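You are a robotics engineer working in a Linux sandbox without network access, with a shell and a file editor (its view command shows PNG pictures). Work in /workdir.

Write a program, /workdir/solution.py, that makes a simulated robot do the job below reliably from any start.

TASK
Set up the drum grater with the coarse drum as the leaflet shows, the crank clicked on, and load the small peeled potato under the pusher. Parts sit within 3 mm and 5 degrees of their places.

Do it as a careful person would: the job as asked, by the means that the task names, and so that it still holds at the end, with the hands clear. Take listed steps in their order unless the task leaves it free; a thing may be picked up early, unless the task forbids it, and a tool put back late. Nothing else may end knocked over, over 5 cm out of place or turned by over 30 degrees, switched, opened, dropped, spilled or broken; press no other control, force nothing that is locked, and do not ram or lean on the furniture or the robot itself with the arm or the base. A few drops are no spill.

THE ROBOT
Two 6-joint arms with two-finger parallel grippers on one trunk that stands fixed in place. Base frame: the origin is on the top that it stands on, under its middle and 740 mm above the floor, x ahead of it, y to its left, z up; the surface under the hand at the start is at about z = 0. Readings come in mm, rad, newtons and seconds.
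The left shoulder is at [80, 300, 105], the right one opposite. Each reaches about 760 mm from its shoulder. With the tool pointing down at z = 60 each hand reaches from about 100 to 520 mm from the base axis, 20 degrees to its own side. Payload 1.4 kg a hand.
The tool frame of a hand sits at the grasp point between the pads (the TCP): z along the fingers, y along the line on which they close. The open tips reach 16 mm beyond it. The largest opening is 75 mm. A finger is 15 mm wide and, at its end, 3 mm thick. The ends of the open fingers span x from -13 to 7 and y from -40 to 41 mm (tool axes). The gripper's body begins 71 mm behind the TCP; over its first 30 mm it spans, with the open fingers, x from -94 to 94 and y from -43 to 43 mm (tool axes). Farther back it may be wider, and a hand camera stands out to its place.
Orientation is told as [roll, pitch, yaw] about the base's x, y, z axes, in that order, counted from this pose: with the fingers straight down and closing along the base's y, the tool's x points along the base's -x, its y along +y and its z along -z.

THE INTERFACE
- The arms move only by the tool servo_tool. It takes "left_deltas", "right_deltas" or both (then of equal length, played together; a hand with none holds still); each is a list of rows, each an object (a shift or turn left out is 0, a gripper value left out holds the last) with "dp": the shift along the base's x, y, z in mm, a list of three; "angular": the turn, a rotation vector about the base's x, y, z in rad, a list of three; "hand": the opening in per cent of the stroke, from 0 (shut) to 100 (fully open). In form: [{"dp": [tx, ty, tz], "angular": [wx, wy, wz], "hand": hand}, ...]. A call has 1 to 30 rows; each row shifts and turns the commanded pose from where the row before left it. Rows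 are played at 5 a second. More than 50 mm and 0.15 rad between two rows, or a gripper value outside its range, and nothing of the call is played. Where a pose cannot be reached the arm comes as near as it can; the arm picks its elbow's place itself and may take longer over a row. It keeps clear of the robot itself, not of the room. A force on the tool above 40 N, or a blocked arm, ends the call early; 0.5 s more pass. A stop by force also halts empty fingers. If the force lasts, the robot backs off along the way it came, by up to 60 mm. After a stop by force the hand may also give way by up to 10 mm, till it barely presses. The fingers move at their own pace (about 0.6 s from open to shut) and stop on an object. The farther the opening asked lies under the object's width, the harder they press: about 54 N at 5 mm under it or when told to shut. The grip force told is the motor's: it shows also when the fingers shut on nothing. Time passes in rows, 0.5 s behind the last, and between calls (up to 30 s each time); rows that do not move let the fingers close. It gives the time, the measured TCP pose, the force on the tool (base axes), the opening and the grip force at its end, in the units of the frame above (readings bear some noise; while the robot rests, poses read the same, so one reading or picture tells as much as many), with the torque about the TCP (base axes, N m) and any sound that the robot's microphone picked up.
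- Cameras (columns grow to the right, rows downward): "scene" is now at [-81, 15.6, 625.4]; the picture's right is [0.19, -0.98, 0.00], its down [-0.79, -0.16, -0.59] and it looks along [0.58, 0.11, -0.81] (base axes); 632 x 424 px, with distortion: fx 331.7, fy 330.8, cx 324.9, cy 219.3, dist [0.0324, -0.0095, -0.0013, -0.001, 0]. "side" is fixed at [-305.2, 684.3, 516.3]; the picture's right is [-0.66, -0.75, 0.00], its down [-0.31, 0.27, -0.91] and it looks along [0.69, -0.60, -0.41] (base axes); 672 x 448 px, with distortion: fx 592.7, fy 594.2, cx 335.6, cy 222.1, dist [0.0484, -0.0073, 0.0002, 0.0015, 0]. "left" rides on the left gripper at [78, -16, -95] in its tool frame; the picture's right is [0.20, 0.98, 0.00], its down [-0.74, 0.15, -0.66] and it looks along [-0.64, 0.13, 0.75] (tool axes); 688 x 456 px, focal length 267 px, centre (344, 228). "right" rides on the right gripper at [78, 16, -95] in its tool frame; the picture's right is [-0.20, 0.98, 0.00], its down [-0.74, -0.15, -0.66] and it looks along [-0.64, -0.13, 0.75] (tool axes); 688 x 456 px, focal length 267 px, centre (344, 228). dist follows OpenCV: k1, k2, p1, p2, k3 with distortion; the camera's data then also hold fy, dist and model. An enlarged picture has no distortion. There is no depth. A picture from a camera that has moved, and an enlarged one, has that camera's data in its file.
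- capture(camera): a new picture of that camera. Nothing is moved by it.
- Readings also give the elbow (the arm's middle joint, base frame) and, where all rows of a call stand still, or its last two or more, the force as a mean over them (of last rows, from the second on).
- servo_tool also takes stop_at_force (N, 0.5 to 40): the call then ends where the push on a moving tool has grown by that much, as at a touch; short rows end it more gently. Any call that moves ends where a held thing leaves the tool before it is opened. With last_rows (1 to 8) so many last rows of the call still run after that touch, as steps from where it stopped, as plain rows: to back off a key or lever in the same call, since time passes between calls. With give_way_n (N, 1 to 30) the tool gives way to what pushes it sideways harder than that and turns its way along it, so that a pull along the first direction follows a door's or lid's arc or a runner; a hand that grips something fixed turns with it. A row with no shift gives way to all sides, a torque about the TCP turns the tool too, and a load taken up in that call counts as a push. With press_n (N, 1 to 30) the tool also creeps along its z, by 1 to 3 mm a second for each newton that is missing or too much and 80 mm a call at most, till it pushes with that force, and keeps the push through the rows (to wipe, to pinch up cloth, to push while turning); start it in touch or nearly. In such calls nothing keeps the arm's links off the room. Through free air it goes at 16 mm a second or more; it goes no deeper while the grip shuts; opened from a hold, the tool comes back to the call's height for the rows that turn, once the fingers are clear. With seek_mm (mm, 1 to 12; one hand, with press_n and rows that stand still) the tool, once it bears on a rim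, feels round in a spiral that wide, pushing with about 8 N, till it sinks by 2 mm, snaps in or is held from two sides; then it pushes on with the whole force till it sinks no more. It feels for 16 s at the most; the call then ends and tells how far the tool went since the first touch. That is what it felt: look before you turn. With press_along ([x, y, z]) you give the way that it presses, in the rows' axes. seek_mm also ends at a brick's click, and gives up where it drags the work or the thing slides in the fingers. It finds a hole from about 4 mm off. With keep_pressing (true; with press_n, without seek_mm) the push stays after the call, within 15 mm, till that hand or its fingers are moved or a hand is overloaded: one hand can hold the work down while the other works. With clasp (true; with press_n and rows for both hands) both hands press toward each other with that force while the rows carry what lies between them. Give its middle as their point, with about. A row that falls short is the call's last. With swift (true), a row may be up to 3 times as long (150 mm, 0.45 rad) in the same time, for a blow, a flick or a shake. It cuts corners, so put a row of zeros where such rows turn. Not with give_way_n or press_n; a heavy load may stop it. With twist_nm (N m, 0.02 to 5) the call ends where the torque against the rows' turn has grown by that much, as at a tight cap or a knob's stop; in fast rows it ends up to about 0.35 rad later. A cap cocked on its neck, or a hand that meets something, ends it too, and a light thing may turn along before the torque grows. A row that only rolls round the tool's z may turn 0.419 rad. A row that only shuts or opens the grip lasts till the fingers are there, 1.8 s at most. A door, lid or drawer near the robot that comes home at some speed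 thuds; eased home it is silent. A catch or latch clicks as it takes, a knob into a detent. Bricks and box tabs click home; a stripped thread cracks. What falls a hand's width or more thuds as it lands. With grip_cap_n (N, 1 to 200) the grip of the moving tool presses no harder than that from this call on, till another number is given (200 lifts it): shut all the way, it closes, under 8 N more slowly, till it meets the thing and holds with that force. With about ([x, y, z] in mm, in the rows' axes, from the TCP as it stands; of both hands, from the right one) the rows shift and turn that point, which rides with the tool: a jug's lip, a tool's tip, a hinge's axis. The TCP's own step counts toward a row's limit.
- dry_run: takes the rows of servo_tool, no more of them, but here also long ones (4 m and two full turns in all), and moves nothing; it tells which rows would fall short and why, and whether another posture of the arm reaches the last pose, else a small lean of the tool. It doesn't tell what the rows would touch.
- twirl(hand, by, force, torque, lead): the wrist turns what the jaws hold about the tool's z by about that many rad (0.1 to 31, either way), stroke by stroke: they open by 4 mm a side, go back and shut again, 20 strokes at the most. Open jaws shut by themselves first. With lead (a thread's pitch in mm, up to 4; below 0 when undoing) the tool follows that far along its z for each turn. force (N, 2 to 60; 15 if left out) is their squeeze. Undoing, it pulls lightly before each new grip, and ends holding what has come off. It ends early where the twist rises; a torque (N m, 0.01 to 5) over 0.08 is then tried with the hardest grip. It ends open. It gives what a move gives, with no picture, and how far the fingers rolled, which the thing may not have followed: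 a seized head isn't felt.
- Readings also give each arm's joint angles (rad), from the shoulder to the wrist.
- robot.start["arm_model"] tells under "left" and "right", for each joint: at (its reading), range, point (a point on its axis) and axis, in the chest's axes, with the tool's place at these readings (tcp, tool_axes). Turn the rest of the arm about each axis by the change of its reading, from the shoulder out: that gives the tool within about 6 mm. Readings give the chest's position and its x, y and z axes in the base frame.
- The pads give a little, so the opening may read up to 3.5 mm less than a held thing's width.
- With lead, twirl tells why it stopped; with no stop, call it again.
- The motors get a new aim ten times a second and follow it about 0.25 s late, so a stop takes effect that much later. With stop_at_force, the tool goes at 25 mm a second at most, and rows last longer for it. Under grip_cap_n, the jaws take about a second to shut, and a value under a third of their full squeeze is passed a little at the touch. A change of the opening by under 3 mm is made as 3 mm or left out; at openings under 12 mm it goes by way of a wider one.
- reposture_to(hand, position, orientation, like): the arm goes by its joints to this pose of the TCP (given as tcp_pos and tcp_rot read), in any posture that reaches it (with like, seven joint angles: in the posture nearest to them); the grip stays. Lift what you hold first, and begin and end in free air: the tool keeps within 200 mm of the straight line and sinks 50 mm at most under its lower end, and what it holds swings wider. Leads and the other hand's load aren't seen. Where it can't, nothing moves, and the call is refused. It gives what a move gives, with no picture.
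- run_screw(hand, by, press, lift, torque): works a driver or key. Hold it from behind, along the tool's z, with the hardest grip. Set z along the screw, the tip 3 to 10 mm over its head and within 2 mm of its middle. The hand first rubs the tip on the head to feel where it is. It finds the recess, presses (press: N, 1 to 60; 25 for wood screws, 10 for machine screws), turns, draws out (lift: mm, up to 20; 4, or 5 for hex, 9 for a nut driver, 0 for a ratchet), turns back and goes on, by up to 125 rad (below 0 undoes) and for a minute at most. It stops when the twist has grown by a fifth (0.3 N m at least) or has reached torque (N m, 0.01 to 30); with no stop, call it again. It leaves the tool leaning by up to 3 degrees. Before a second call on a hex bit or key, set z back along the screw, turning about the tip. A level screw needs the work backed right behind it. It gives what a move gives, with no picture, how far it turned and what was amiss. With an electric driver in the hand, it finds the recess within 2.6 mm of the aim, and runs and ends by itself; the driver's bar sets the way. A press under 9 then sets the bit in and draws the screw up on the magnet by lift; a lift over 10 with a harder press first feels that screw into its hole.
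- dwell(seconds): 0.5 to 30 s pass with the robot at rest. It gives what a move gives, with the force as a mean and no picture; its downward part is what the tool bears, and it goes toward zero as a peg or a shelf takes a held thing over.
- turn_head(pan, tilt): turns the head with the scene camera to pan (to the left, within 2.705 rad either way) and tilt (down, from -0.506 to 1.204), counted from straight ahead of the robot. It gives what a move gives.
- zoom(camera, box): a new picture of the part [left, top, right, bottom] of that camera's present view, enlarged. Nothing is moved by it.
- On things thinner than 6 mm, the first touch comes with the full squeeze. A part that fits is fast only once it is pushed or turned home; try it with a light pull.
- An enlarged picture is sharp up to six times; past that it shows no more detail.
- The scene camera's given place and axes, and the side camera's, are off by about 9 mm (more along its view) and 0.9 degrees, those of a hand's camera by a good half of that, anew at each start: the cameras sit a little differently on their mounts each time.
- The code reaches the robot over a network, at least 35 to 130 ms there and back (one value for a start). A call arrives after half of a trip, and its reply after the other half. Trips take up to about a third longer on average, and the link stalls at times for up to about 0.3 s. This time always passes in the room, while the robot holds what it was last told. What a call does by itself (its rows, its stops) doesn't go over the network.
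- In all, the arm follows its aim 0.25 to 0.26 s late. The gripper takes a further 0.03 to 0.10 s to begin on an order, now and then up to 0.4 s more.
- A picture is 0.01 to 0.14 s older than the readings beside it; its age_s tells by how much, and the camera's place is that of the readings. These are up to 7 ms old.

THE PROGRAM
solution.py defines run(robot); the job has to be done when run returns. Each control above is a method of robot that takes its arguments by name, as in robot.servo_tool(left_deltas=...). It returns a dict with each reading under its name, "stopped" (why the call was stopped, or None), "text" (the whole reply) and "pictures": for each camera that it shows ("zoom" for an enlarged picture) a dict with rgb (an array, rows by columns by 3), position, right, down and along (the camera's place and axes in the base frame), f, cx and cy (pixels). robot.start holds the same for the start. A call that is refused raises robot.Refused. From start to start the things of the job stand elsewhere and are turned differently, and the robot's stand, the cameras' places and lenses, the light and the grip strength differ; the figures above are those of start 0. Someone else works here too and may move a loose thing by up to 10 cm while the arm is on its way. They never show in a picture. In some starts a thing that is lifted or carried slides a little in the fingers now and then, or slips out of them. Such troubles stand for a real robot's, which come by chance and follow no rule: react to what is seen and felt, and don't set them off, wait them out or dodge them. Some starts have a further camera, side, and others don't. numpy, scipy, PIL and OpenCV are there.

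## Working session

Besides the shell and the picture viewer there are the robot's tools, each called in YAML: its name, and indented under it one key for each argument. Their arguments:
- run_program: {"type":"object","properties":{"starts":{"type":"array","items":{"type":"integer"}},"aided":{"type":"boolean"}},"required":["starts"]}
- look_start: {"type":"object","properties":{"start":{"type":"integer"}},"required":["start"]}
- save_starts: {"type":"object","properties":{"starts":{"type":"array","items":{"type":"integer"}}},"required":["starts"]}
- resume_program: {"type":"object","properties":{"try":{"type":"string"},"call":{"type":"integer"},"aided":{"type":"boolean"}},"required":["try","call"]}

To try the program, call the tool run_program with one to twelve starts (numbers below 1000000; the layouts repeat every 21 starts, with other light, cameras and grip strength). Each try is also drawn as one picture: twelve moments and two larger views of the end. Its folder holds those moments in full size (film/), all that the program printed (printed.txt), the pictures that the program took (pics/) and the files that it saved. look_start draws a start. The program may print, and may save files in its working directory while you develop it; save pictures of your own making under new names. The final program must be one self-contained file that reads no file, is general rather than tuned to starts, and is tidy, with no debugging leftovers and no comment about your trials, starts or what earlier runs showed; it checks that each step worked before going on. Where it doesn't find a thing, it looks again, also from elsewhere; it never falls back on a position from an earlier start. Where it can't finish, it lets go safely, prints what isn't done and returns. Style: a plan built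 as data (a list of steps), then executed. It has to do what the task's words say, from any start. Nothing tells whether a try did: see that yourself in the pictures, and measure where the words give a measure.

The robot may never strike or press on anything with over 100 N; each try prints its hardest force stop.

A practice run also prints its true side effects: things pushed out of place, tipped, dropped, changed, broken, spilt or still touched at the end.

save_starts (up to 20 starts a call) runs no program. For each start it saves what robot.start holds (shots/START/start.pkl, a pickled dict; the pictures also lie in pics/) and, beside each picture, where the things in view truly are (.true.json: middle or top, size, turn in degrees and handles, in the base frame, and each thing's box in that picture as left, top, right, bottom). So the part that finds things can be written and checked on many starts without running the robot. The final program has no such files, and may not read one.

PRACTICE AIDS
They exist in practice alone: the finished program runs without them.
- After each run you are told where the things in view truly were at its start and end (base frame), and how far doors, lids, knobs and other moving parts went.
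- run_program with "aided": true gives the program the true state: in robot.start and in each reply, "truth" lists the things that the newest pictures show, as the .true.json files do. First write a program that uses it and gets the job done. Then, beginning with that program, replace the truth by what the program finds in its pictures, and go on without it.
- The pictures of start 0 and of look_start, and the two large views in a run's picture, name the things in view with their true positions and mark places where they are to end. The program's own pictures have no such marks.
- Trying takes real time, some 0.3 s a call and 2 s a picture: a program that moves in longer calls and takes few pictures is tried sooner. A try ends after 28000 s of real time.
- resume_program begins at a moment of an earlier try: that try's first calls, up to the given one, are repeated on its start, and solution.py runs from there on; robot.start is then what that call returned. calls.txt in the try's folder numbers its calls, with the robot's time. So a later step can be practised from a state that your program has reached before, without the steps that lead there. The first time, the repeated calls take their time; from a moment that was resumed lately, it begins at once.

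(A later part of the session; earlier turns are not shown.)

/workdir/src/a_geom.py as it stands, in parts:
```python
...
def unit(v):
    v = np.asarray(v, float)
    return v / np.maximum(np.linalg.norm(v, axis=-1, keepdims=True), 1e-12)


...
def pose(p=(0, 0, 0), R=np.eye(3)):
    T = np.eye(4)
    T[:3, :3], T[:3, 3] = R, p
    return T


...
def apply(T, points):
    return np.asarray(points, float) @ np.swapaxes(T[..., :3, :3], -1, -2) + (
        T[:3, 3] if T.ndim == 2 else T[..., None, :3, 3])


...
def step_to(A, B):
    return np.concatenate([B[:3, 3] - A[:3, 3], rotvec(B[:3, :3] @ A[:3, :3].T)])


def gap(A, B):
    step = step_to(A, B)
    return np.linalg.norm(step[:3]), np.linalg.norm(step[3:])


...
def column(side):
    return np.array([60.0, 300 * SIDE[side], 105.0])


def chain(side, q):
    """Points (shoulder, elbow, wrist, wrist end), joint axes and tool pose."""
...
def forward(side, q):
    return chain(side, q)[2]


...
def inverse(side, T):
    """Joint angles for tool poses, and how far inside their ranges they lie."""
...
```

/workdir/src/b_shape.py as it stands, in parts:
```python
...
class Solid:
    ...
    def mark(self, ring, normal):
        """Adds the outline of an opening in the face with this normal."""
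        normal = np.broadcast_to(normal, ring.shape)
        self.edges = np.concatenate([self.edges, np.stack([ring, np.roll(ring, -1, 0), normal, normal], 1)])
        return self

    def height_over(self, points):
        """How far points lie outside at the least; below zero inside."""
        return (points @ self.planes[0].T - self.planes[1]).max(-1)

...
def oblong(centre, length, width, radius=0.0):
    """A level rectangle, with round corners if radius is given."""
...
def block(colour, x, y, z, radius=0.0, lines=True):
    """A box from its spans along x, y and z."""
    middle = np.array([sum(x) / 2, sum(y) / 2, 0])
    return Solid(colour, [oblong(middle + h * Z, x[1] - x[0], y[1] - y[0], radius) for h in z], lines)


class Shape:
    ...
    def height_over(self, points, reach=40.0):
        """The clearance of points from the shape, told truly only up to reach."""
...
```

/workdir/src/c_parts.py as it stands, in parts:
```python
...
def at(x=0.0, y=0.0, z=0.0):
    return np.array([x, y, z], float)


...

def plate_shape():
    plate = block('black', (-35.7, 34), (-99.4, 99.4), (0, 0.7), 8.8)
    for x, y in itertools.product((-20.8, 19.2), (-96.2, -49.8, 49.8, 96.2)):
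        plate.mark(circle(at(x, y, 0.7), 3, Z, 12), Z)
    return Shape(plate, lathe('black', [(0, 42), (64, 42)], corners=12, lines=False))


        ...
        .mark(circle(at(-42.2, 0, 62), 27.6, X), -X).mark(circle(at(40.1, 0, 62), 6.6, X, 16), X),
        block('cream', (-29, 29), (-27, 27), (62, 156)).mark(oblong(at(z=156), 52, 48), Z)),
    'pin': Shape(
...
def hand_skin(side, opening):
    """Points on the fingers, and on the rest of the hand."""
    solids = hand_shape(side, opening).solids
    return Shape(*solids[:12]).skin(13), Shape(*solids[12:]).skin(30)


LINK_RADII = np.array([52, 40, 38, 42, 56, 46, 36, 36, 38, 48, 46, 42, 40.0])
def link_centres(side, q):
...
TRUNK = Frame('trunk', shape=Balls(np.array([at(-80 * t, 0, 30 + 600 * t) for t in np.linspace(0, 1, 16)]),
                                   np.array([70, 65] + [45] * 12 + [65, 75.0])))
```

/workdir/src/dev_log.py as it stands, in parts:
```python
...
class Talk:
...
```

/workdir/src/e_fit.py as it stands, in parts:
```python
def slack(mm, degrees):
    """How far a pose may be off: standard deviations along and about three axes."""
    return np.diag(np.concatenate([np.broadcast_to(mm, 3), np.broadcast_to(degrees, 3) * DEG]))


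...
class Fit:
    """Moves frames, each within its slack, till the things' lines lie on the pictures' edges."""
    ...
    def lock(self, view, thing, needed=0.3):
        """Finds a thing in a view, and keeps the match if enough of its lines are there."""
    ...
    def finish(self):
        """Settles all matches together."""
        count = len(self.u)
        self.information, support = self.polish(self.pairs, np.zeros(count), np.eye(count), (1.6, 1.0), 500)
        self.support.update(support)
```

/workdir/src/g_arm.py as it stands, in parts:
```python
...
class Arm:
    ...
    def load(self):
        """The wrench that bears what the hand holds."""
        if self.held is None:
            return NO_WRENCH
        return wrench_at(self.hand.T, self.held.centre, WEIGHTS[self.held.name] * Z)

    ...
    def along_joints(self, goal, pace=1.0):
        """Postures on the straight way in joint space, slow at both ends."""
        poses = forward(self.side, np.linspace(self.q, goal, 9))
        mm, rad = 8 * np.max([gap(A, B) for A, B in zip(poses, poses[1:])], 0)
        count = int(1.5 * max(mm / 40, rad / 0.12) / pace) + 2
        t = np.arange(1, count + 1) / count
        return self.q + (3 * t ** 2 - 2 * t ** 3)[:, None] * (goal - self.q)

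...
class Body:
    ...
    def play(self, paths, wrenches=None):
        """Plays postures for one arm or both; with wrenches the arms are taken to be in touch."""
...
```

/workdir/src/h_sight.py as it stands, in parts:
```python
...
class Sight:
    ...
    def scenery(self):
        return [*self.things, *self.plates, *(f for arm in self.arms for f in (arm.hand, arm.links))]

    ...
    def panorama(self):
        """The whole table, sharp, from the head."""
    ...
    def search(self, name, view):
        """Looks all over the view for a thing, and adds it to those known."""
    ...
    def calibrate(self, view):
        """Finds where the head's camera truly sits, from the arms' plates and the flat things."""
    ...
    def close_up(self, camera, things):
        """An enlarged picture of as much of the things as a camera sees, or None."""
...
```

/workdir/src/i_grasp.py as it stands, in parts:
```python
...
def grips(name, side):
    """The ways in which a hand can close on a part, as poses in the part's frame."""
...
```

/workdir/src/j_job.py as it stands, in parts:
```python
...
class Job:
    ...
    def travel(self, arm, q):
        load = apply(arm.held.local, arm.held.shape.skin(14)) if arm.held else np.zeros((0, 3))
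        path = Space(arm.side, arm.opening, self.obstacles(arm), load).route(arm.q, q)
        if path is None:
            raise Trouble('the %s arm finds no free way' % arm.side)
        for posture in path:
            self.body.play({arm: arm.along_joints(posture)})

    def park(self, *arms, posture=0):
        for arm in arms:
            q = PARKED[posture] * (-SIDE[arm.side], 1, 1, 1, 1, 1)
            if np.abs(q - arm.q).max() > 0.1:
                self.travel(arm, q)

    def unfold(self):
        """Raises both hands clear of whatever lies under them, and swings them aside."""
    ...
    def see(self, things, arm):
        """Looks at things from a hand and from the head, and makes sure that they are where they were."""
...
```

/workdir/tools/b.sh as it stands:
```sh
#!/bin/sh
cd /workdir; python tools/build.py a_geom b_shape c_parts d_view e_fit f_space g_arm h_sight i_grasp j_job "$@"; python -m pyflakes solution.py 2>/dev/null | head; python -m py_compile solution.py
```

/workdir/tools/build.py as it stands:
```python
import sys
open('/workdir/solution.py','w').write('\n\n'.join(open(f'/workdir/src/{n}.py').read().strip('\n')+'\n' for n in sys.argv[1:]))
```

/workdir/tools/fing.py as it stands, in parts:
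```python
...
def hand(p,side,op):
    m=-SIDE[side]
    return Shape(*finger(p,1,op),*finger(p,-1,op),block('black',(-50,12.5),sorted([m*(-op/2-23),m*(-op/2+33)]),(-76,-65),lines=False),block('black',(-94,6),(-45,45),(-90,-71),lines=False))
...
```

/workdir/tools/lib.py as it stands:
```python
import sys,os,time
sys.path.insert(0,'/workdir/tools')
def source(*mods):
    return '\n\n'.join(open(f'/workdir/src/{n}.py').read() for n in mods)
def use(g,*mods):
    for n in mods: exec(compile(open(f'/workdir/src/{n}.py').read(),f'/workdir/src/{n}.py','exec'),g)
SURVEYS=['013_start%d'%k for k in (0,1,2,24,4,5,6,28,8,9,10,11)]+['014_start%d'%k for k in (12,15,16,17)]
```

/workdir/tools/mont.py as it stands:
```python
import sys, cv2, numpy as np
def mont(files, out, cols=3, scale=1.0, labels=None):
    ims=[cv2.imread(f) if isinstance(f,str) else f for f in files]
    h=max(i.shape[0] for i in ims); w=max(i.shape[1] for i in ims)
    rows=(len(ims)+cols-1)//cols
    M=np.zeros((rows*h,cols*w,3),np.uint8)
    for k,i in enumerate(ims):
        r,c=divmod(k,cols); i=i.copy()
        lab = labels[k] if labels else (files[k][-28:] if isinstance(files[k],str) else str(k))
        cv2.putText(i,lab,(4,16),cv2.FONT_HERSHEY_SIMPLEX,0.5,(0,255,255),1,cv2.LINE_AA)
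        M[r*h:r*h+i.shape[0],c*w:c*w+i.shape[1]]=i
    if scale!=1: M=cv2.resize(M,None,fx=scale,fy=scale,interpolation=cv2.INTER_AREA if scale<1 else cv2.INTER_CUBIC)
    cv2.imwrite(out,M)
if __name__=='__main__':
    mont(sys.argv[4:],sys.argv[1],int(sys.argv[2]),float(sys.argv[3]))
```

```bash
cd /workdir; cat > tools/t10.py <<'E'
from lib import *
import pickle
use(globals(),'a_geom','b_shape','c_parts')
np.set_printoptions(precision=2,suppress=True,linewidth=200)
D=pickle.load(open('runs/016_start0/dry.pkl','rb'))
free=[];edge=[];why=collections.Counter()
for side,qs,r in D:
    m=re.search(r'\(row (\d+): ([^;]*);(?: short by ([\d.]+) mm and ([\d.]+) rad)?',r)
    mir=np.array([1,1,1,1,1,1]) if side=='right' else np.array([-1,1,1,1,-1,-1])
    if not m: why[r[:30]]+=1; free+=list(qs*mir) if 'every' in r else []; continue
    k=int(m.group(1))-1; why[m.group(2)]+=1
    free+=list(qs[:k]*mir)
    if 'body' in m.group(2) and k>0: edge.append((qs[k]*mir,qs[k-1]*mir,float(m.group(3)),float(m.group(4))))
print(why,len(free),len(edge))
pickle.dump((np.array(free),edge),open('view/self.pkl','wb'))
def feats(q):
    T=forward('right',q); L=link_centres('right',q); f,rest=hand_skin('right',40)
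    pts=apply(T,np.concatenate([f,rest])); d=np.linalg.norm(pts[:,None]-L[None,:5],axis=-1)-LINK_RADII[:5]
    i,j=np.unravel_index(d.argmin(),d.shape)
    h=TRUNK.shape.height_over(pts,300); hl=TRUNK.shape.height_over(L,300)-LINK_RADII
    return d.min(),np.concatenate([f,rest])[i],j,h.min(),pts[h.argmin()],hl.min(),hl.argmin()
for q,q0,mm,rad in edge[:70]:
    a=feats(q); print(q,'own %.0f'%a[0],a[1].round(),a[2],'trunk %.0f'%a[3],a[4].round(),'links %.0f'%a[5],a[6],mm)
E
python tools/t10.py
```

```text
Counter({"the arm would meet the robot's body": 272, 'every row is in reach': 228}) 13000 272
[-2.09 -0.38  2.35  1.4   0.02  0.64] own -7 [  7. -32. -24.] 0 trunk 298 [  29. -355.  134.] links 170 4 5.0
[ 1.86  0.    1.3   0.9   0.12 -1.24] own 206 [ -44.   31. -175.] 4 trunk -36 [-47.   1. 399.] links -56 10 15.0
[ 1.74 -0.03  2.33  1.21 -0.19  0.2 ] own -4 [104.   2. -96.] 1 trunk 12 [ 12. -73.  89.] links -54 12 17.0
[ 1.66 -0.01  1.33  0.94 -0.04  1.11] own 204 [ -33.  -26. -175.] 4 trunk -30 [-49.   6. 403.] links -3 10 38.0
[ 1.87  0.12  1.83  1.2  -0.55 -0.17] own 77 [ 104.   34. -124.] 2 trunk -38 [-10.   4. 150.] links -74 10 20.0
[ 1.55 -0.18  2.16  0.56  0.14  0.75] own 170 [104.   2. -96.] 0 trunk -32 [-13.   8. 186.] links 13 10 5.0
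[ 1.55  0.5   2.16  1.4  -0.65 -0.5 ] own 55 [ 104.   34. -124.] 3 trunk 1 [ 36. -48.  89.] links -44 12 8.0
[-1.26 -0.33  2.57  1.38  0.72  1.28] own -15 [-94. -45. -71.] 0 trunk 291 [ 126. -331.  105.] links 151 4 12.0
[ 1.86 -0.19  2.36  1.01  0.07 -0.35] own -8 [104.  34. -96.] 0 trunk -11 [  2. -44. 100.] links -60 12 24.0
[-2.34 -0.33  2.54  1.15  0.63 -1.45] own 9 [  6.  45. -71.] 0 trunk 229 [ -56. -289.   80.] links 192 4 15.0
[ 1.42 -0.19  2.12  1.18  0.79 -1.87] own 134 [ -5.  45. -61.] 0 trunk -21 [  4. -25. 105.] links 49 11 21.0
[ 1.98 -0.01  1.33  0.94  0.21  0.78] own 205 [ 104.   13. -124.] 4 trunk -34 [-58.  -1. 393.] links -70 11 82.0
[-1.79 -0.25  2.71  0.95  0.68  0.71] own 15 [-23. -45. -92.] 0 trunk 300 [ 151. -440.  103.] links 178 4 16.0
[-0.31 -0.94  2.52  1.27  0.83 -0.08] own 1 [  79.    2. -121.] 1 trunk 177 [  21. -218.  174.] links 157 4 5.0
[-1.76 -0.26  2.31  1.37  0.2  -0.52] own -2 [104.  34. -96.] 1 trunk 269 [  29. -310.  194.] links 176 4 6.0
[ 1.95  0.09  1.36  1.05 -0.64 -0.45] own 135 [ 104.   34. -124.] 4 trunk -34 [-54.  10. 425.] links -76 10 7.0
[ 1.16 -1.16  2.7   1.02  0.07 -1.04] own -12 [ -8.  45. -92.] 0 trunk 123 [  40. -174.  123.] links 145 12 8.0
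[ 1.57  0.2   1.89  0.89  0.12 -1.26] own 206 [ -44.   31. -175.] 3 trunk -27 [-11.  16. 118.] links -1 10 11.0
[-0.28 -0.47  2.48  0.76  0.29 -0.07] own -10 [ 104.   13. -124.] 0 trunk 243 [ 126. -275.  110.] links 171 4 6.0
[1.71 0.09 1.75 0.87 0.12 0.31] own 159 [ 104.   13. -124.] 2 trunk -39 [-25.  -5. 229.] links -35 10 16.0
[ 0.74 -0.52  2.59  1.28 -0.36 -1.09] own -12 [-43.  45. -61.] 0 trunk 180 [ 121. -199.  137.] links 183 0 11.0
[-0.63 -1.09  2.32  1.13  0.08 -0.2 ] own -1 [104.  34. -96.] 1 trunk 234 [  40. -276.  176.] links 93 4 4.0
[ 1.72  0.21  1.93  1.19 -0.17 -1.38] own 164 [-18.  45. -61.] 0 trunk -37 [ 7. -8. 94.] links -50 10 29.0
[ 1.87 -0.    1.47  1.11 -0.27 -0.75] own 150 [ 104.   34. -124.] 4 trunk -38 [-36.   5. 315.] links -64 10 4.0
[ 2.03 -0.02  1.36  0.93 -0.71 -1.34] own 185 [ 104.   34. -124.] 4 trunk -29 [-55. -14. 388.] links -58 11 9.0
[ 1.63  0.02  1.76  0.9   0.2  -0.16] own 135 [ 104.   34. -124.] 1 trunk -37 [-15.   4. 188.] links -12 10 5.0
[ 1.99  0.    1.3   0.9  -0.16 -1.86] own 206 [ -44.   31. -175.] 4 trunk -34 [-55.  -2. 398.] links -64 11 37.0
[ 1.79 -0.72  2.36  1.06  0.21 -0.39] own -8 [104.  34. -96.] 0 trunk 45 [ 13. -80. 218.] links 30 12 5.0
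[ 2.14  0.    1.3   0.9  -0.85  1.37] own 205 [ -55.  -26. -175.] 4 trunk -38 [-53.  -4. 473.] links -26 11 73.0
[ 1.88 -0.01  1.33  0.94  0.22 -1.02] own 205 [ -44.   31. -175.] 4 trunk -43 [-44.  -0. 351.] links -61 11 40.0
[ 2.26  0.    1.3   0.9  -0.85 -1.3 ] own 168 [ 104.   34. -124.] 4 trunk -41 [-51.   2. 388.] links 10 10 81.0
[ 1.36  0.06  2.7  -0.77 -0.45  1.14] own 155 [ -55.  -26. -175.] 0 trunk -26 [22. 34. 47.] links 34 10 5.0
[ 0.28 -0.76  2.65  0.89 -0.81  0.62] own -13 [  79.    2. -121.] 0 trunk 192 [ 105. -237.   68.] links 191 0 23.0
[ 0.91 -0.16  2.51  1.27 -0.27  0.72] own -11 [  7. -40. -45.] 0 trunk 142 [  28. -192.  141.] links 142 11 19.0
[-0.99  0.05  2.47  0.94 -0.91 -0.08] own -3 [ 104.   34. -124.] 0 trunk 299 [  68. -350.  141.] links 211 0 7.0
[ 1.87  0.    1.3   0.9  -0.68  0.93] own 206 [ -33.  -26. -175.] 4 trunk -37 [-52.  -1. 466.] links -56 10 39.0
[ 1.61  0.21  1.79  1.22  0.09 -0.28] own 79 [ 104.   34. -124.] 2 trunk -32 [ -1.   1. 118.] links -13 10 15.0
[1.18 0.38 1.97 0.98 1.25 0.67] own 110 [ 104.   13. -124.] 4 trunk -29 [ -2.   9. 119.] links 94 10 17.0
[ 1.66  0.13  1.8   1.14 -0.05 -1.36] own 190 [ -44.   31. -175.] 4 trunk -37 [-16.   4. 194.] links -26 10 17.0
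[-0.05 -0.68  2.39  1.18 -0.25 -0.22] own -16 [104.  34. -96.] 1 trunk 269 [  52. -317.  160.] links 195 4 14.0
[ 1.58  0.29  1.76  1.25 -0.38  1.54] own 184 [ -55.  -26. -175.] 4 trunk -28 [-12.  13. 140.] links -3 10 20.0
[ 1.69 -0.23  2.    0.62  0.05 -1.79] own 217 [ -44.   31. -175.] 3 trunk -39 [-30.  -1. 265.] links -19 11 5.0
[ 1.76  0.    1.3   0.9  -0.27  0.62] own 209 [ -33.  -26. -175.] 4 trunk -38 [-38.  -4. 347.] links -31 10 26.0
[-2.22  0.2   2.29  1.24  0.25  0.19] own 21 [104.   2. -96.] 1 trunk 300 [  34. -462.   93.] links 205 0 8.0
[ 1.45  0.26  1.52  1.43  0.82 -1.48] own 168 [ -44.   31. -175.] 4 trunk -28 [ -7.  14. 152.] links 48 10 11.0
[-2.08 -0.89  2.52  1.24  0.37  1.81] own -6 [-94. -45. -71.] 0 trunk 292 [  32. -350.  132.] links 127 4 6.0
[ 1.81  0.09  2.03  1.14 -0.58 -0.66] own 92 [ 104.   34. -124.] 2 trunk -29 [-14. -15. 189.] links -61 11 15.0
[ 0.94 -0.9   2.37  1.35  0.51 -0.85] own 7 [ 79.  34. -96.] 1 trunk 126 [  27. -162.  222.] links 172 12 7.0
[ 1.8   0.1   1.47  1.01  0.18 -0.55] own 165 [ 104.   34. -124.] 3 trunk -34 [-41.  10. 346.] links -51 10 10.0
[ 1.86 -0.14  1.8   0.59 -0.24 -1.41] own 226 [ -22.   22. -175.] 4 trunk -30 [-46.   6. 363.] links -69 11 14.0
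[ 1.18  0.53  1.84  1.39  1.02 -0.44] own 59 [ 104.   34. -124.] 2 trunk -30 [ 14. -21.  90.] links 92 10 24.0
[-1.3  -0.57  2.42  1.08 -0.45 -0.21] own -10 [ 104.   34. -124.] 1 trunk 266 [  36. -318.  151.] links 94 4 16.0
[-1.31 -0.77  2.38  1.09  0.74 -0.35] own -14 [104.   2. -96.] 0 trunk 256 [  73. -293.  174.] links 52 4 14.0
[-0.24 -0.57  2.73  1.09 -0.41 -0.92] own -13 [ -8.  45. -92.] 0 trunk 270 [ 148. -306.   45.] links 172 4 20.0
[ 2.32  0.    1.3   0.9  -0.47 -1.29] own 204 [ 104.   34. -124.] 4 trunk -26 [-59. -16. 421.] links 29 10 140.0
[-0.62 -0.58  2.63  1.15 -0.62  1.28] own -13 [ 12. -44. -76.] 0 trunk 251 [ 159. -278.   56.] links 128 4 16.0
[ 1.59  0.42  1.84  1.14 -0.43 -0.64] own 110 [ 104.   34. -124.] 2 trunk -25 [42. 13. 42.] links -12 10 8.0
[ 1.77 -0.02  2.12  0.87 -1.01 -1.22] own 146 [ 104.   34. -124.] 3 trunk -23 [ -7. -10. 233.] links -60 11 15.0
[ 1.98  0.    1.3   0.9   0.29 -0.08] own 174 [ 104.   34. -124.] 4 trunk -35 [-47.   6. 435.] links -65 11 87.0
[-1.17  0.17  2.36  1.42  0.34 -0.95] own 0 [  7.  34. -30.] 0 trunk 272 [ 107. -324.   58.] links 212 0 17.0
[ 0.02 -0.56  2.42  1.26 -0.68  0.7 ] own -15 [104.   2. -96.] 0 trunk 197 [ 101. -232.  132.] links 196 0 13.0
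[ 2.05  0.    1.3   0.9   0.14 -0.4 ] own 183 [ 104.   34. -124.] 4 trunk -31 [-60. -11. 426.] links -52 11 83.0
[ 1.81  0.19  1.74  1.24 -0.33 -1.93] own 182 [ -44.   31. -175.] 4 trunk -36 [-12.   7. 146.] links -69 10 29.0
[ 1.93 -0.01  1.33  0.94  0.24 -1.78] own 204 [ -44.   31. -175.] 4 trunk -33 [-56.  -9. 389.] links -74 11 78.0
[ 1.81  0.21  1.71  0.99 -0.58  0.21] own 143 [ 104.   13. -124.] 2 trunk -32 [ -9.  -0. 193.] links -60 9 8.0
[ 0.88 -0.95  2.35  1.38  0.01  0.11] own -6 [104.   2. -96.] 1 trunk 172 [ 124. -160.  207.] links 180 0 8.0
[ 1.17 -1.19  2.74  1.2  -0.72 -1.37] own -18 [-65.  45. -92.] 0 trunk 180 [ 121. -199.  139.] links 144 12 21.0
[-1.08 -1.08  2.58  1.08  0.56  0.01] own -6 [ 104.   13. -124.] 1 trunk 196 [  83. -232.  150.] links 12 4 21.0
[ 1.9   0.    1.3   0.9   0.14 -0.26] own 179 [ 104.   34. -124.] 4 trunk -35 [-48.   9. 394.] links -61 11 26.0
[ 0.72 -0.35  2.39  1.4   0.4  -1.5 ] own 1 [  7.  38. -40.] 0 trunk 140 [ 122. -137.  153.] links 183 0 7.0
```

```bash
cd /workdir; cat > tools/t11.py <<'E'
from lib import *
import pickle
use(globals(),'a_geom','b_shape','c_parts')
np.set_printoptions(precision=2,suppress=True,linewidth=200)
free,edge=pickle.load(open('view/self.pkl','rb'))
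B=[]
for q,q0,mm,rad in edge:
    d=gap(forward('right',q),forward('right',q0)); t=1-np.clip(max(mm/max(d[0],1),0),0,1); B.append(q0+t*(q-q0))
B=np.array(B); P=np.concatenate(hand_skin('right',40))
def tr(q):
    pts=apply(forward('right',q),P); L=link_centres('right',q)
    return min(TRUNK.shape.height_over(pts,300).min(),(TRUNK.shape.height_over(L,300)-LINK_RADII).min())
B=np.array([q for q in B if tr(q)>-8]); print(len(B))
def dist(q):
    pts=apply(forward('right',q),P); L=link_centres('right',q)
    C=np.vstack([column('right')-80*Z,column('right')-45*Z,L[:5]])
    return np.linalg.norm(pts[:,None]-C[None],axis=-1)
rows=[]
for q in B:
    d=dist(q); e=d-np.array([45,45,*LINK_RADII[:5]]); i,j=np.unravel_index(e.argmin(),e.shape); rows.append((e.min(),j,P[i].round(),d.min(0).round(),q))
for r in sorted(rows,key=lambda r:-r[0])[:25]: print('%.0f'%r[0],*r[1:])
print(np.percentile([r[0] for r in rows],[0,10,50,90,100]))
E
python tools/t11.py
```

```text
120
47 2 [  7. -40. -45.] [111. 110.  99. 110. 140. 186. 233.] [-2.39  0.11  2.27  1.34  0.16  1.06]
39 2 [  7. -40. -45.] [120. 117.  91. 113. 155. 199. 244.] [ 1.6  -0.22  2.33  1.19 -0.18  0.94]
36 2 [  7.  42. -50.] [ 95. 101.  88. 113. 149. 191. 240.] [ 1.27  0.05  2.36  1.24 -0.02 -1.2 ]
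32 2 [-80. -45. -92.] [ 99.  95.  84. 122. 162. 210. 273.] [-1.63 -0.41  2.73  0.74  0.61  1.95]
27 2 [  7. -27.  -8.] [ 74.  73.  79.  69.  66.  99. 154.] [0.5  0.36 2.23 1.39 0.16 0.22]
26 2 [  7. -40. -45.] [115. 108.  78.  94. 133. 174. 223.] [ 0.85 -0.25  2.36  1.29  0.27  0.83]
25 2 [  7.  38. -40.] [108. 101.  77.  97. 130. 174. 234.] [ 1.07 -0.27  2.32  1.32  0.37 -1.09]
25 2 [ 12. -44. -76.] [109.  97.  77. 111. 129. 163. 216.] [-1.73 -0.24  2.64  0.95  0.68  0.71]
24 3 [104.   2. -96.] [101. 107. 100.  64.  80. 116. 177.] [-2.19  0.2   2.26  1.23  0.25  0.19]
24 3 [104.   2. -96.] [111. 105.  83.  64.  98. 142. 205.] [-1.39 -0.26  2.32  1.26 -0.2   0.45]
20 2 [  6.  45. -71.] [105.  93.  72. 122. 157. 199. 258.] [-2.16 -0.54  2.61  0.95  0.41 -1.14]
20 2 [  6.  45. -71.] [107.  95.  72. 111. 153. 189. 244.] [-2.34 -0.32  2.51  1.15  0.63 -1.45]
19 2 [-62.  44. -58.] [ 98.  88.  71. 107. 151. 186. 239.] [-0.67 -0.09  2.47  1.22 -0.22 -1.55]
19 2 [  7. -40. -45.] [ 90.  89.  71.  96. 112. 147. 203.] [ 0.54 -0.08  2.39  1.21  0.2   0.51]
17 2 [-31.  42. -50.] [106.  97.  69. 100. 139. 181. 230.] [ 1.44 -0.39  2.4   1.34  0.05 -1.6 ]
16 2 [-65.  45. -92.] [ 71.  71.  68. 113. 146. 193. 255.] [-0.39 -0.12  2.66  1.   -0.63 -1.56]
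16 2 [ 12. -44. -76.] [106.  90.  68.  99. 117. 151. 206.] [ 0.47 -0.21  2.58  1.03  0.6   0.57]
15 2 [  7. -36. -35.] [ 96.  88.  67.  88. 102. 133. 185.] [ 0.7  -0.19  2.33  1.32  0.19  0.48]
15 2 [104.   2. -96.] [115. 102.  67.  60.  94. 146. 211.] [-1.88 -0.17  2.51  0.95  0.53  0.16]
15 2 [-23. -45. -92.] [103.  92.  67. 111. 151. 201. 264.] [ 0.56 -0.58  2.73  0.89  0.48  1.07]
15 2 [ 12. -44. -76.] [107.  98.  67.  88. 125. 174. 238.] [-1.88 -0.52  2.49  1.09 -0.07  0.55]
14 2 [ -5.  45. -61.] [105.  92.  66.  96. 135. 180. 234.] [-1.75 -0.43  2.5   1.3   0.63 -1.96]
13 2 [  7.  34. -30.] [ 72.  66.  65.  72. 103. 145. 206.] [-1.14  0.17  2.31  1.39  0.34 -0.95]
13 2 [  7. -45. -61.] [111.  95.  65. 113. 155. 194. 251.] [ 1.83 -0.66  2.54  1.08 -0.23  1.26]
11 3 [ 79.  34. -96.] [130.  98.  64.  51.  90. 140. 206.] [ 0.92 -0.89  2.35  1.35  0.51 -0.85]
[-16.59  -9.52  -2.66  19.3   47.14]
```

```bash
cd /workdir; cat >> tools/t11.py <<'E'
from scipy.optimize import least_squares
def seg(p,a,b):
    d=b-a; t=np.clip(((p-a[:,None])*d[:,None]).sum(-1)/(d*d).sum(-1)[:,None],0,1); return np.linalg.norm(p-a[:,None]-t[...,None]*d[:,None],axis=-1)
def model(x,q):
    (sh,el,wr,en),_,T=chain('right',q); n=(len(x)-4)//4
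    S=x[4:].reshape(n,4); p=apply(T,S[:,:3])
    col=np.broadcast_to(column('right'),sh.shape)
    d1=seg(p,col*[1,1,0],col*[1,1,0]+x[0]*Z)-x[1]; d2=seg(p,sh+x[3]*unit(el-sh),el)-x[2]
    return (np.minimum(d1,d2)-S[:,3]).min(1)
F=free[np.random.default_rng(0).choice(len(free),5000)]
def res(x,x0): return np.concatenate([model(x,B),np.minimum(model(x,F),0),0.02*(x-x0)])
best=None
for s in range(8):
    x0=np.array([105,45,40,0, 0,0,-10,25, -10,30,-60,40, -10,-30,-60,40, -60,0,-80,45, 85,16,-105,25.])+np.random.default_rng(s).normal(0,6,24)
    r=least_squares(res,x0,args=(x0,),loss='soft_l1',f_scale=4)
    e=model(r.x,B); print(round(r.cost),np.percentile(e,[0,10,50,90,100]),model(r.x,F).min(),r.x.round())
E
python tools/t11.py | tail -8
```

```text
2387 [-14.55  -7.35   0.57  17.63  38.26] -7.918128032193753 [ 106.   27.   50.   11.    3.  -13.   37.   36.  -14.   28.  -63.   30.  -13.  -25.  -73.   37.  -64.   -1.  -72.   53.   76.   17. -121.   18.]
2450 [-19.46  -7.15   0.6   18.01  40.1 ] -7.562152672539614 [ 121.   45.   44.   10.   -0.  -15.   16.   31.  -13.   33.  -62.   32.  -10.  -27.  -69.   39.  -59.   -1.  -69.   60.   77.   17. -121.   24.]
2500 [-14.72  -7.41   0.44  18.71  38.68] -8.101740774424979 [ 106.   26.   47.   10.   12.    3.  -13.   25.  -15.   26.  -63.   34.   -9.  -31.  -66.   32.  -62.   -1.  -70.   56.   76.   17. -120.   21.]
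2454 [-15.7   -7.08   0.97  16.09  38.97] -8.922538204528392 [ 117.  -37.   74.   18.    0.   -2.  -14.   12.  -29.   -1.  -80.   38.  -35.   -4.  -60.   40. -143.   -6. -159.   45.   76.   17. -123.   -5.]
2569 [-21.98  -7.77   0.7   15.95  35.98] -11.784323061221578 [ 101.   17.   61.   40.  -10.   -0.  -14.   26.   -7.   -3.  -97.   55.  -94.   -9. -111.   48.  -57.   16.  -91.   43.   82.   21. -136.    5.]
2471 [-14.69  -7.6    0.78  17.36  38.38] -8.087109167005565 [ 100.   28.   51.   10.    4.   -1.   -3.   28.  -11.   41.  -63.   18.  -14.  -27.  -69.   34.  -64.   -1.  -71.   52.   76.   17. -120.   17.]
2189 [-29.33  -8.3    0.46  13.13  35.85] -10.282871908720146 [  83.   49.   18.   -1.   25.   10.  -29.   30.   18.   90.  -43.   -5.  -16.  -35.  -40.   51.  -54.   -1.  -53.   72.   93.   20. -112.   34.]
2188 [-29.69  -7.85   1.16  10.1   41.68] -9.804171710801423 [ 114.   39.   33.   -3.  -21.  -37.   43.   42.   18.   85.  -62.   -3.    5.  -42.  -89.   34.  -61.   -2.  -59.   64.   79.   18. -118.   32.]
```

```bash
cd /workdir; R=runs/015_start0; python tools/mont.py view/a.png 3 0.75 $R/v019_right.jpg $R/v020_scene.jpg $R/v023_right.jpg $R/v024_right.jpg $R/v030_right.jpg $R/v030_scene.jpg
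```

```text
(no output)
```

View /workdir/view/a.png

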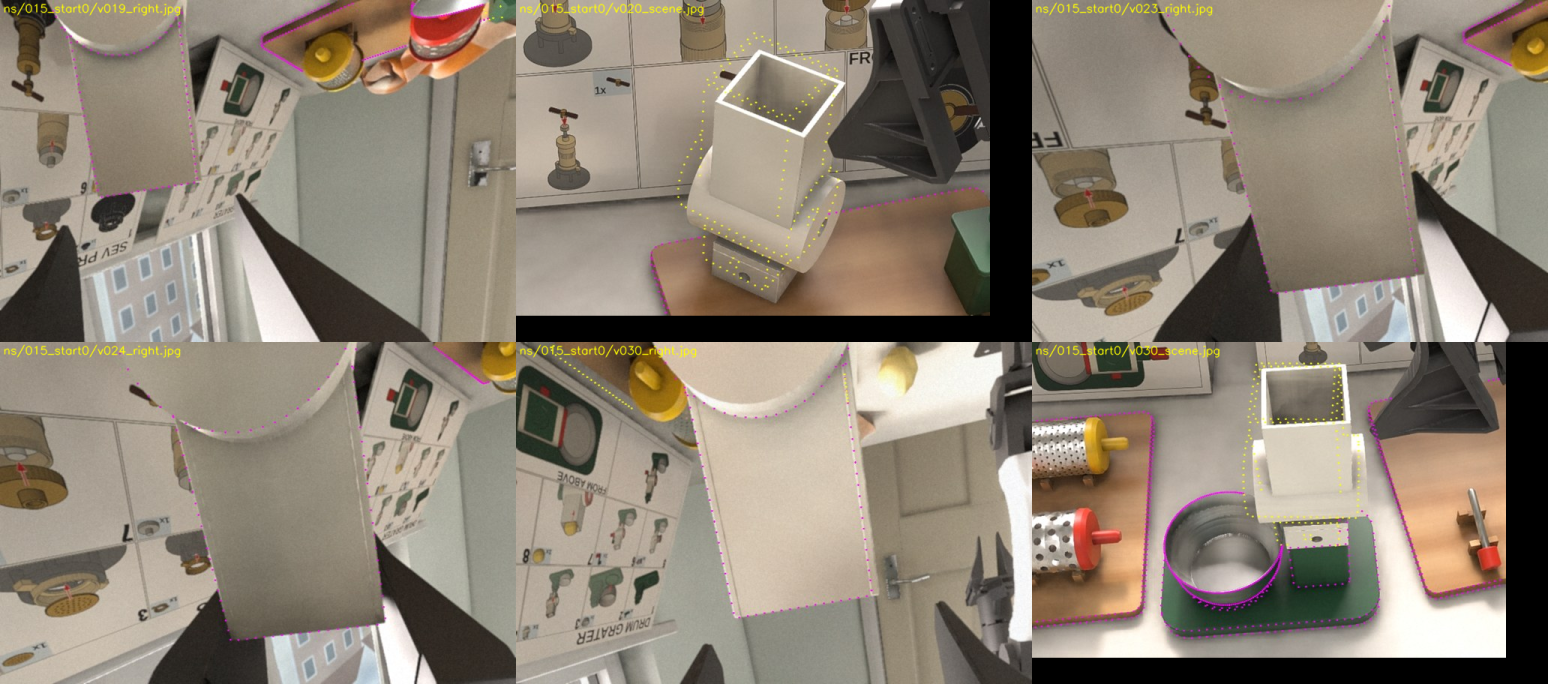

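```bash
cd /workdir; R=runs/015_start1; python tools/mont.py view/a.png 3 0.75 $R/v018_left.jpg $R/v021_left.jpg $R/v026_left.jpg $R/v026_scene.jpg $R/v027_left.jpg $R/v015_left.jpg
```

```text
(no output)
```

View /workdir/view/a.png

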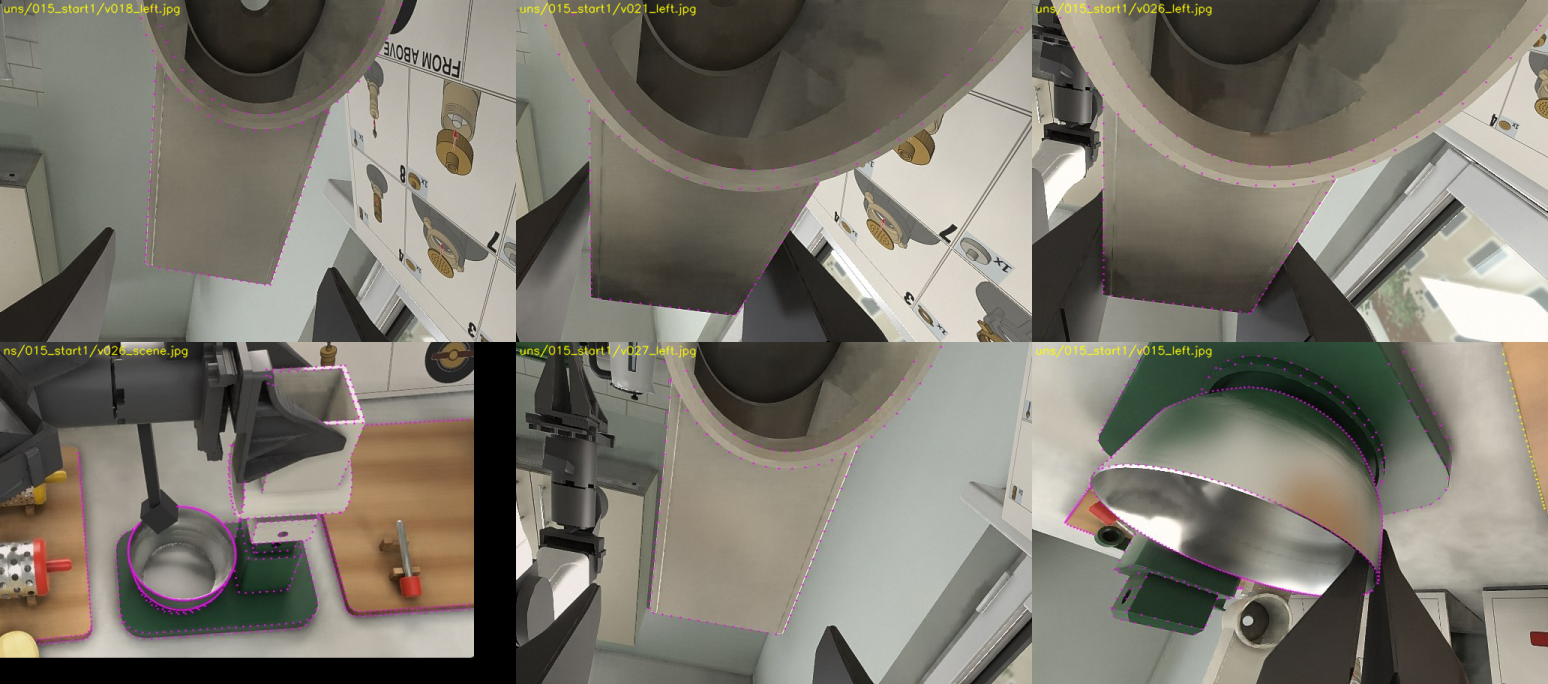

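```bash
cd /workdir; python - <<'E'
import re
p='src/c_parts.py'; s=open(p).read()
s=s.replace("""def plate_shape():""","""def hopper():
    solid = block('cream', (-29, 29), (-27, 27), (62, 156)).mark(oblong(at(z=156), 52, 48), Z)
    for sign in (1, -1):
        solid.mark(np.array([at(29 * sign, y, z) for y, z in ((24, 62), (24, 156), (-24, 156), (-24, 62))]), sign * X)
    return solid


def plate_shape():""")
s=s.replace("""        block('cream', (-29, 29), (-27, 27), (62, 156)).mark(oblong(at(z=156), 52, 48), Z)),""","""        hopper()),""")
open(p,'w').write(s)
E
cat > src/dev_e8.py <<'E'
def run(robot):
    TALK[0]=robot=Talk(robot)
    job=Job(robot); job.unfold(); S=job.sight
    view=S.view=S.panorama()
    for n in ('board','board','base'): S.search(n,view)
    S.calibrate(view)
    base=S['base']; out=[]
    for arm in job.arms.values():
        best=None
        for g in grips('base',arm.side):
            if g.local[2,2]<-0.85 and abs(g.local[1,1])>0.9:
                q,room=inverse(arm.side,base.T@g.local@pose(-110*Z))
                if best is None or room>best[0]: best=room,q
        job.travel(arm,best[1]); job.see([base],arm)
        for j in range(6):
            for sign in (1,-1,1,-1):
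                q=arm.q.copy(); q[j]+=sign*0.03
                job.body.play({arm:arm.along_joints(q)})
                v=S.close_up(arm.camera,[base])
                keep=arm.hand.local
                fit=Fit({arm.hand:slack(3,0.7)},S.scenery())
                fit.lock(v,base,0.2); fit.finish()
                true=inverse(arm.side,arm.hand.T)[0]; C=arm.camera.T; arm.hand.local=keep
                out.append((arm.side,j,sign,arm.read.copy(),true,C,arm.camera.T,q-arm.offset))
                say(arm.side,j,sign,np.round((true-arm.q)*1000,1),'cam',np.round(step_to(arm.camera.T,C)*[1,1,1,1000,1000,1000],1),'miss',np.round((arm.q-q)*1000,1))
        job.park(arm)
    pickle.dump(out,open('back.pkl','wb'))
E
tools/b.sh dev_log dev_e8
```

```text
(no output)
```

run_program:
  starts: [0]

```text
start 0: the program ran to its end; ended at 122 s after 134 calls; force stops 0; side effects: none; picture: runs/017_start0/film.png
truly, at the start (base frame, mm): drum grater base middle [289.0, 38.0, 52.0], turned 10.0 degrees; small steel bowl middle [406.0, 346.0, 35.0], turned -90.0 degrees; grater housing middle [433.0, -146.0, 88.0], turned -128.0 degrees; locking pin middle [282.0, -155.0, 31.0], turned -79.0 degrees; coarse grating drum middle [303.0, 216.0, 41.0], turned 91.0 degrees; small peeled potato middle [190.0, 336.0, 20.0], turned 83.0 degrees; potato pusher middle [398.0, -300.0, 47.0], turned -83.0 degrees; grater crank middle [315.0, -275.0, 21.0], turned 7.0 degrees; fine grating drum middle [408.0, 216.0, 41.0], turned 91.0 degrees; drum board middle [358.0, 274.0, 12.0], turned -90.0 degrees; housing board middle [361.0, -211.0, 13.0], turned -83.0 degrees; drum grater leaflet middle [602.0, 294.0, 133.0], turned -93.0 degrees; sev press leaflet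 middle [607.0, -173.0, 133.0], turned -90.0 degrees; orange napkin middle [324.0, 519.0, 17.0], its own corners [[425.0, 587.0, 1.0], [378.0, 512.0, 1.0], [258.0, 430.0, 1.0], [213.0, 533.0, 1.0]], 28% lying open
truly, at the end (base frame, mm): drum grater base middle [289.0, 38.0, 52.0], turned 10.0 degrees; small steel bowl middle [406.0, 346.0, 35.0], turned -90.0 degrees; grater housing middle [460.0, -264.0, 41.0], turned -174.0 degrees; locking pin middle [282.0, -155.0, 31.0], turned -79.0 degrees; coarse grating drum middle [303.0, 216.0, 41.0], turned 91.0 degrees; small peeled potato middle [190.0, 336.0, 20.0], turned 83.0 degrees; potato pusher middle [397.0, -300.0, 47.0], turned -80.0 degrees; grater crank middle [315.0, -275.0, 21.0], turned 7.0 degrees; orange napkin middle [324.0, 519.0, 17.0], its own corners [[425.0, 587.0, 1.0], [378.0, 512.0, 1.0], [258.0, 430.0, 1.0], [213.0, 533.0, 1.0]], 28% lying open
```

```bash
cd /workdir; cut -d']' -f2- runs/017_start0/log.txt | cut -c1-170
```

```text
 look 1 l:boa46,boa62,bas55 | bas 5.1/2.1 boa 14.7/2.4
 look 2 l:boa60,bas54 s:boa82,boa64,bas61 | bas 0.7/0.4
 left 0 1 [-15.   -0.8  -4.7  10.6   4.2 -11.4] cam [-4.3 -1.8  1.2  0.8 -1.6 -4.2] miss [  6.3  -0.1   8.8 -14.5   1.9   0.7]
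 left 0 -1 [ -9.9  -0.6  -3.4   9.2   5.2 -10. ] cam [-2.7 -1.   0.7  2.  -2.3 -0.2] miss [-2.3  0.4  5.5 -8.3  0.1 -2.4]
 left 0 1 [-15.1  -1.5  -2.8   7.7   4.7  -9.3] cam [-4.3 -1.8  0.9  0.7 -2.7 -6. ] miss [ 0.6  0.6  5.8 -9.3  1.  -0.6]
 left 0 -1 [ -9.6   0.7  -5.2  11.    5.1 -11.4] cam [-2.6 -1.2  0.8  2.3 -1.6  1.3] miss [ -1.5  -1.7  11.3 -13.5   2.8   1.6]
 left 1 1 [-7.8 -0.7 -2.6  7.8  3.5 -8. ] cam [-2.3 -0.7  0.7  1.6 -1.2 -0.1] miss [-1.9 -6.9  4.  -5.5  1.6 -1.4]
 left 1 -1 [ -9.9   1.4  -4.5  11.1   4.6 -11.9] cam [-2.7 -1.3  0.5  2.9 -0.4  1.4] miss [ 0.6  4.7  2.9 -6.7  0.8  1.7]
 left 1 1 [-7.6 -1.3 -2.6  8.1  3.2 -9. ] cam [-2.3 -0.8  0.9  0.6 -1.1  0.8] miss [ -1.1  -7.6   8.  -11.8   0.2   1.4]
 left 1 -1 [-10.3   0.6  -4.6  11.    5.9 -11.3] cam [-2.8 -1.1  0.6  3.1 -1.8  0.8] miss [ 0.5  4.8  3.2 -5.  -0.4 -1. ]
 left 2 1 [  9.8   5.1  -4.1  -0.2 -11.2   8.6] cam [ 2.1  0.6  0.2 -1.  10.4 -0.2] miss [-1.6 -3.1  5.7 -9.2  2.2 -0.5]
 left 2 -1 [-9.1 -1.1 -0.2  6.7  3.7 -6.7] cam [-2.9 -0.5  0.1  3.  -0.6 -2.4] miss [-2.   1.2  1.1 -5.1  1.8 -1.7]
 left 2 1 [ 11.    5.1  -4.7   0.5 -12.3   8.1] cam [ 2.3  0.6  0.5 -1.7 11.2  1.2] miss [ -2.   -1.6   7.7 -11.4   2.5   0.1]
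 left 2 -1 [-8.1  0.1 -1.7  6.2  3.4 -7.9] cam [-2.3 -1.   0.2  1.4 -0.7 -0.6] miss [-0.7  0.2  3.3 -6.   2.1 -0.5]
 left 3 1 [-8.5  0.3 -2.   9.2  3.5 -9.6] cam [-2.6 -0.7  0.2  3.1  0.4  0.4] miss [-2.2  1.  -1.5  0.9  3.7  0.2]
 left 3 -1 [ -9.8   1.8  -3.8  10.6   6.1 -12.1] cam [-2.6 -1.2  0.1  3.9 -1.   1.9] miss [-1.5 -1.4  0.8 -6.1  1.5  1.1]
 left 3 1 [ -9.6   1.2  -3.4  11.5   5.5 -12.7] cam [-2.6 -1.   0.2  3.9 -0.6  2.5] miss [-1.1 -0.3  0.2 -0.7  0.8  2.3]
 left 3 -1 [ -9.4   1.4  -3.9  10.2   5.8 -12.4] cam [-2.4 -1.2  0.2  2.8 -1.3  2.6] miss [-3.3  0.2 -0.9 -0.9  3.8 -2.7]
 left 4 1 [-10.1   2.9  -6.4  13.5   6.2 -13. ] cam [-2.6 -1.3  0.4  4.3 -0.6  2.4] miss [-0.7 -1.1  1.4 -9.9 -3.6  0.1]
 left 4 -1 [-10.7   2.5  -4.5  11.9   7.9 -14.1] cam [-2.6 -1.4 -0.1  4.5 -1.9  3.3] miss [-3.3  0.8 -2.9 -5.5  6.9 -0.1]
 left 4 1 [-11.    2.1  -4.5  12.1   7.9 -13.4] cam [-2.8 -1.3  0.1  4.5 -2.1  2.2] miss [-2.5 -0.7  0.7 -3.8 -2.3  0.1]
 left 4 -1 [-11.    2.   -3.6  11.1   8.9 -13.8] cam [-2.7 -1.3 -0.2  4.7 -2.8  3.2] miss [-1.9 -0.9 -1.5 -9.9  3.9  0.7]
 left 5 1 [-10.7   2.8  -4.8  12.9   8.7 -14.7] cam [-2.6 -1.3 -0.1  5.3 -1.8  4.1] miss [-1.6 -1.2  1.1 -6.5 -3.1 -2.3]
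 left 5 -1 [-10.8   3.5  -6.1  13.6   9.1 -13.6] cam [-2.6 -1.4 -0.1  6.2 -1.9  3.3] miss [ 0.5  0.1 -0.3 -6.5 -5.1 10.3]
 left 5 1 [-10.3   2.   -3.6  10.4   8.5 -12.3] cam [-2.5 -1.2 -0.2  4.8 -2.5  2.6] miss [-3.6  0.9 -2.2 -3.5 -0.2 -5.5]
 left 5 -1 [-11.3   3.8  -4.8  12.    9.3 -14.3] cam [-2.7 -1.6 -0.5  5.8 -1.9  3.5] miss [-1.4 -1.4  0.6 -8.2 -1.4 11.9]
 look 3 r:boa59,boa52,bas48 | bas 6.7/1.0 boa 7.6/0.8
 look 4 r:boa62,boa68,bas48 s:boa82,boa65,bas63 | bas 1.9/0.2
 right 0 1 [-15.1  13.7 -13.9   1.4  15.9 -11.8] cam [ 5.   0.4 -0.2 -0.5 12.3  0.8] miss [ -2.   -3.7   4.1 -11.8  -2.7   0.6]
 right 0 -1 [ 6.   0.2 -0.8  1.5  1.3 -0.8] cam [-2.2  0.5  0.2 -0.7  1.4  7.2] miss [-4.4  3.2 -4.4 -8.8 -1.2  0.7]
 right 0 1 [-13.    7.5  -4.1  -5.4  13.2 -13.8] cam [ 4.3 -0.5 -0.8  0.1  8.1  3.8] miss [ 3.3 -0.2 -0.6 -8.9 -2.9  1.3]
 right 0 -1 [ 5.2 -0.3 -0.6  1.   1.  -2.2] cam [-1.9  0.2  0.3 -0.8  0.6  7.4] miss [-2.8  0.4  0.9 -8.7 -2.  -1.3]
 right 1 1 [ 5.5 -2.   2.  -1.5  1.1 -3.4] cam [-2.   0.1  0.2 -0.  -0.2  8.8] miss [-3.7 -0.5 -2.1 -3.2 -0.7  1.9]
 right 1 -1 [ -6.6  11.2  -7.6  -2.8  13.  -15.1] cam [ 2.3  0.3 -1.2 -2.9  9.  11.2] miss [-2.3  8.4  3.  -7.5  2.4 -1.7]
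 right 1 1 [ -8.    7.   -4.1  -5.9  14.4 -14.8] cam [ 2.5 -0.1 -0.7  1.3  8.4 10. ] miss [-1.1 -7.1 -3.1 -7.3 -2.   0.1]
 right 1 -1 [ 7.2  0.6 -0.5  0.  -1.6 -3. ] cam [-2.2  0.5 -0.2 -2.4 -1.6  9. ] miss [-1.9  7.3  1.1 -6.2  0.7  1.8]
 right 2 1 [ -7.1   9.5  -6.   -4.2  14.3 -15.7] cam [ 2.3  0.  -1.  -1.2  9.3 11.7] miss [ -1.3  -3.3   8.2 -10.8  -3.   -1.9]
 right 2 -1 [ 6.5  0.6 -1.2  1.1 -0.  -4.7] cam [-2.2  0.2  0.  -3.  -0.4 10.4] miss [-1.   0.7 10.3 -8.3 -2.6  2.5]
 right 2 1 [ -7.    9.9  -8.5  -3.2  14.2 -15.2] cam [ 2.4  0.3 -0.5 -0.2  8.9 11.2] miss [ -1.7  -1.   10.5 -10.6  -1.4  -0.8]
 right 2 -1 [ 5.7 -1.   2.1 -1.8  0.8 -4.6] cam [-2.1  0.1 -0.2 -1.4 -0.4  9.9] miss [-1.4 -1.1 -5.3 -5.  -2.1  0.9]
 right 3 1 [ 5.9  1.1 -0.9  0.7  0.9 -3.2] cam [-2.   0.4 -0.1 -2.1  0.7  9. ] miss [ -2.8  -1.9  -0.8 -16.4   1.   -1.6]
 right 3 -1 [ 7.4  1.1 -0.9  0.9 -2.6 -1.9] cam [-2.2  0.6 -0.3 -3.2 -1.8  7.8] miss [-0.8 -2.9  2.1  1.5 -1.3  0.2]
 right 3 1 [ 6.9  1.5 -1.3  0.9 -1.4 -2.3] cam [-2.1  0.6 -0.3 -2.9 -0.9  8.2] miss [-2.6 -0.7  0.4 -5.7 -1.  -1.3]
 right 3 -1 [ 7.3 -2.2  3.6 -2.9 -1.2 -5.7] cam [-2.4 -0.  -0.3 -2.3 -2.5 11.4] miss [-0.6  2.2 -5.1  8.  -2.6  4.7]
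 right 4 1 [ 6.6 -2.2  3.8 -3.6 -2.  -5.9] cam [-2.1 -0.1 -0.4 -2.3 -3.6 10.6] miss [-4.2 -0.2 -0.2 -5.2  5.8 -2.5]
 right 4 -1 [ 7.  -0.5  1.9 -1.8 -1.6 -4.5] cam [-2.2  0.3 -0.5 -2.8 -2.2  9.9] miss [ -1.   -2.5   1.9 -10.2   4.7  -0.4]
 right 4 1 [ 6.8 -4.5  6.3 -7.3 -1.5 -8.5] cam [-2.1 -0.2 -0.3 -0.4 -5.4 13.1] miss [-1.5 -0.6 -1.1 -8.8 -3.4  2.2]
 right 4 -1 [ 6.9 -6.1  7.6 -5.8  1.3 -8.8] cam [-2.8 -0.7  0.  -0.6 -2.7 14.5] miss [-2.2  1.  -3.  -3.3  5.4  0.8]
 right 5 1 [ 9.6 -0.9  1.3  0.5 -7.1 -0.8] cam [-2.8  0.6 -0.4 -4.2 -5.2  6.8] miss [ -0.7   0.4  -1.7  -6.5  -4.7 -10. ]
 right 5 -1 [ 7.9 -0.8  0.9  0.7 -3.5 -1.6] cam [-2.5  0.4 -0.2 -3.1 -2.7  7.5] miss [-1.6 -0.6 -1.1 -5.2 -3.   1.1]
 right 5 1 [ 9.   0.1 -0.3  1.  -7.1 -0.1] cam [-2.5  0.8 -0.3 -3.8 -5.1  5.6] miss [-2.  -0.9 -1.6 -3.7 -1.3 -6.9]
 right 5 -1 [ 8.4 -4.7  5.  -2.4 -3.5 -3. ] cam [-2.9 -0.   0.1 -1.4 -4.2  9.1] miss [-3.   0.3 -1.1 -5.6 -0.1 -0.3]
```

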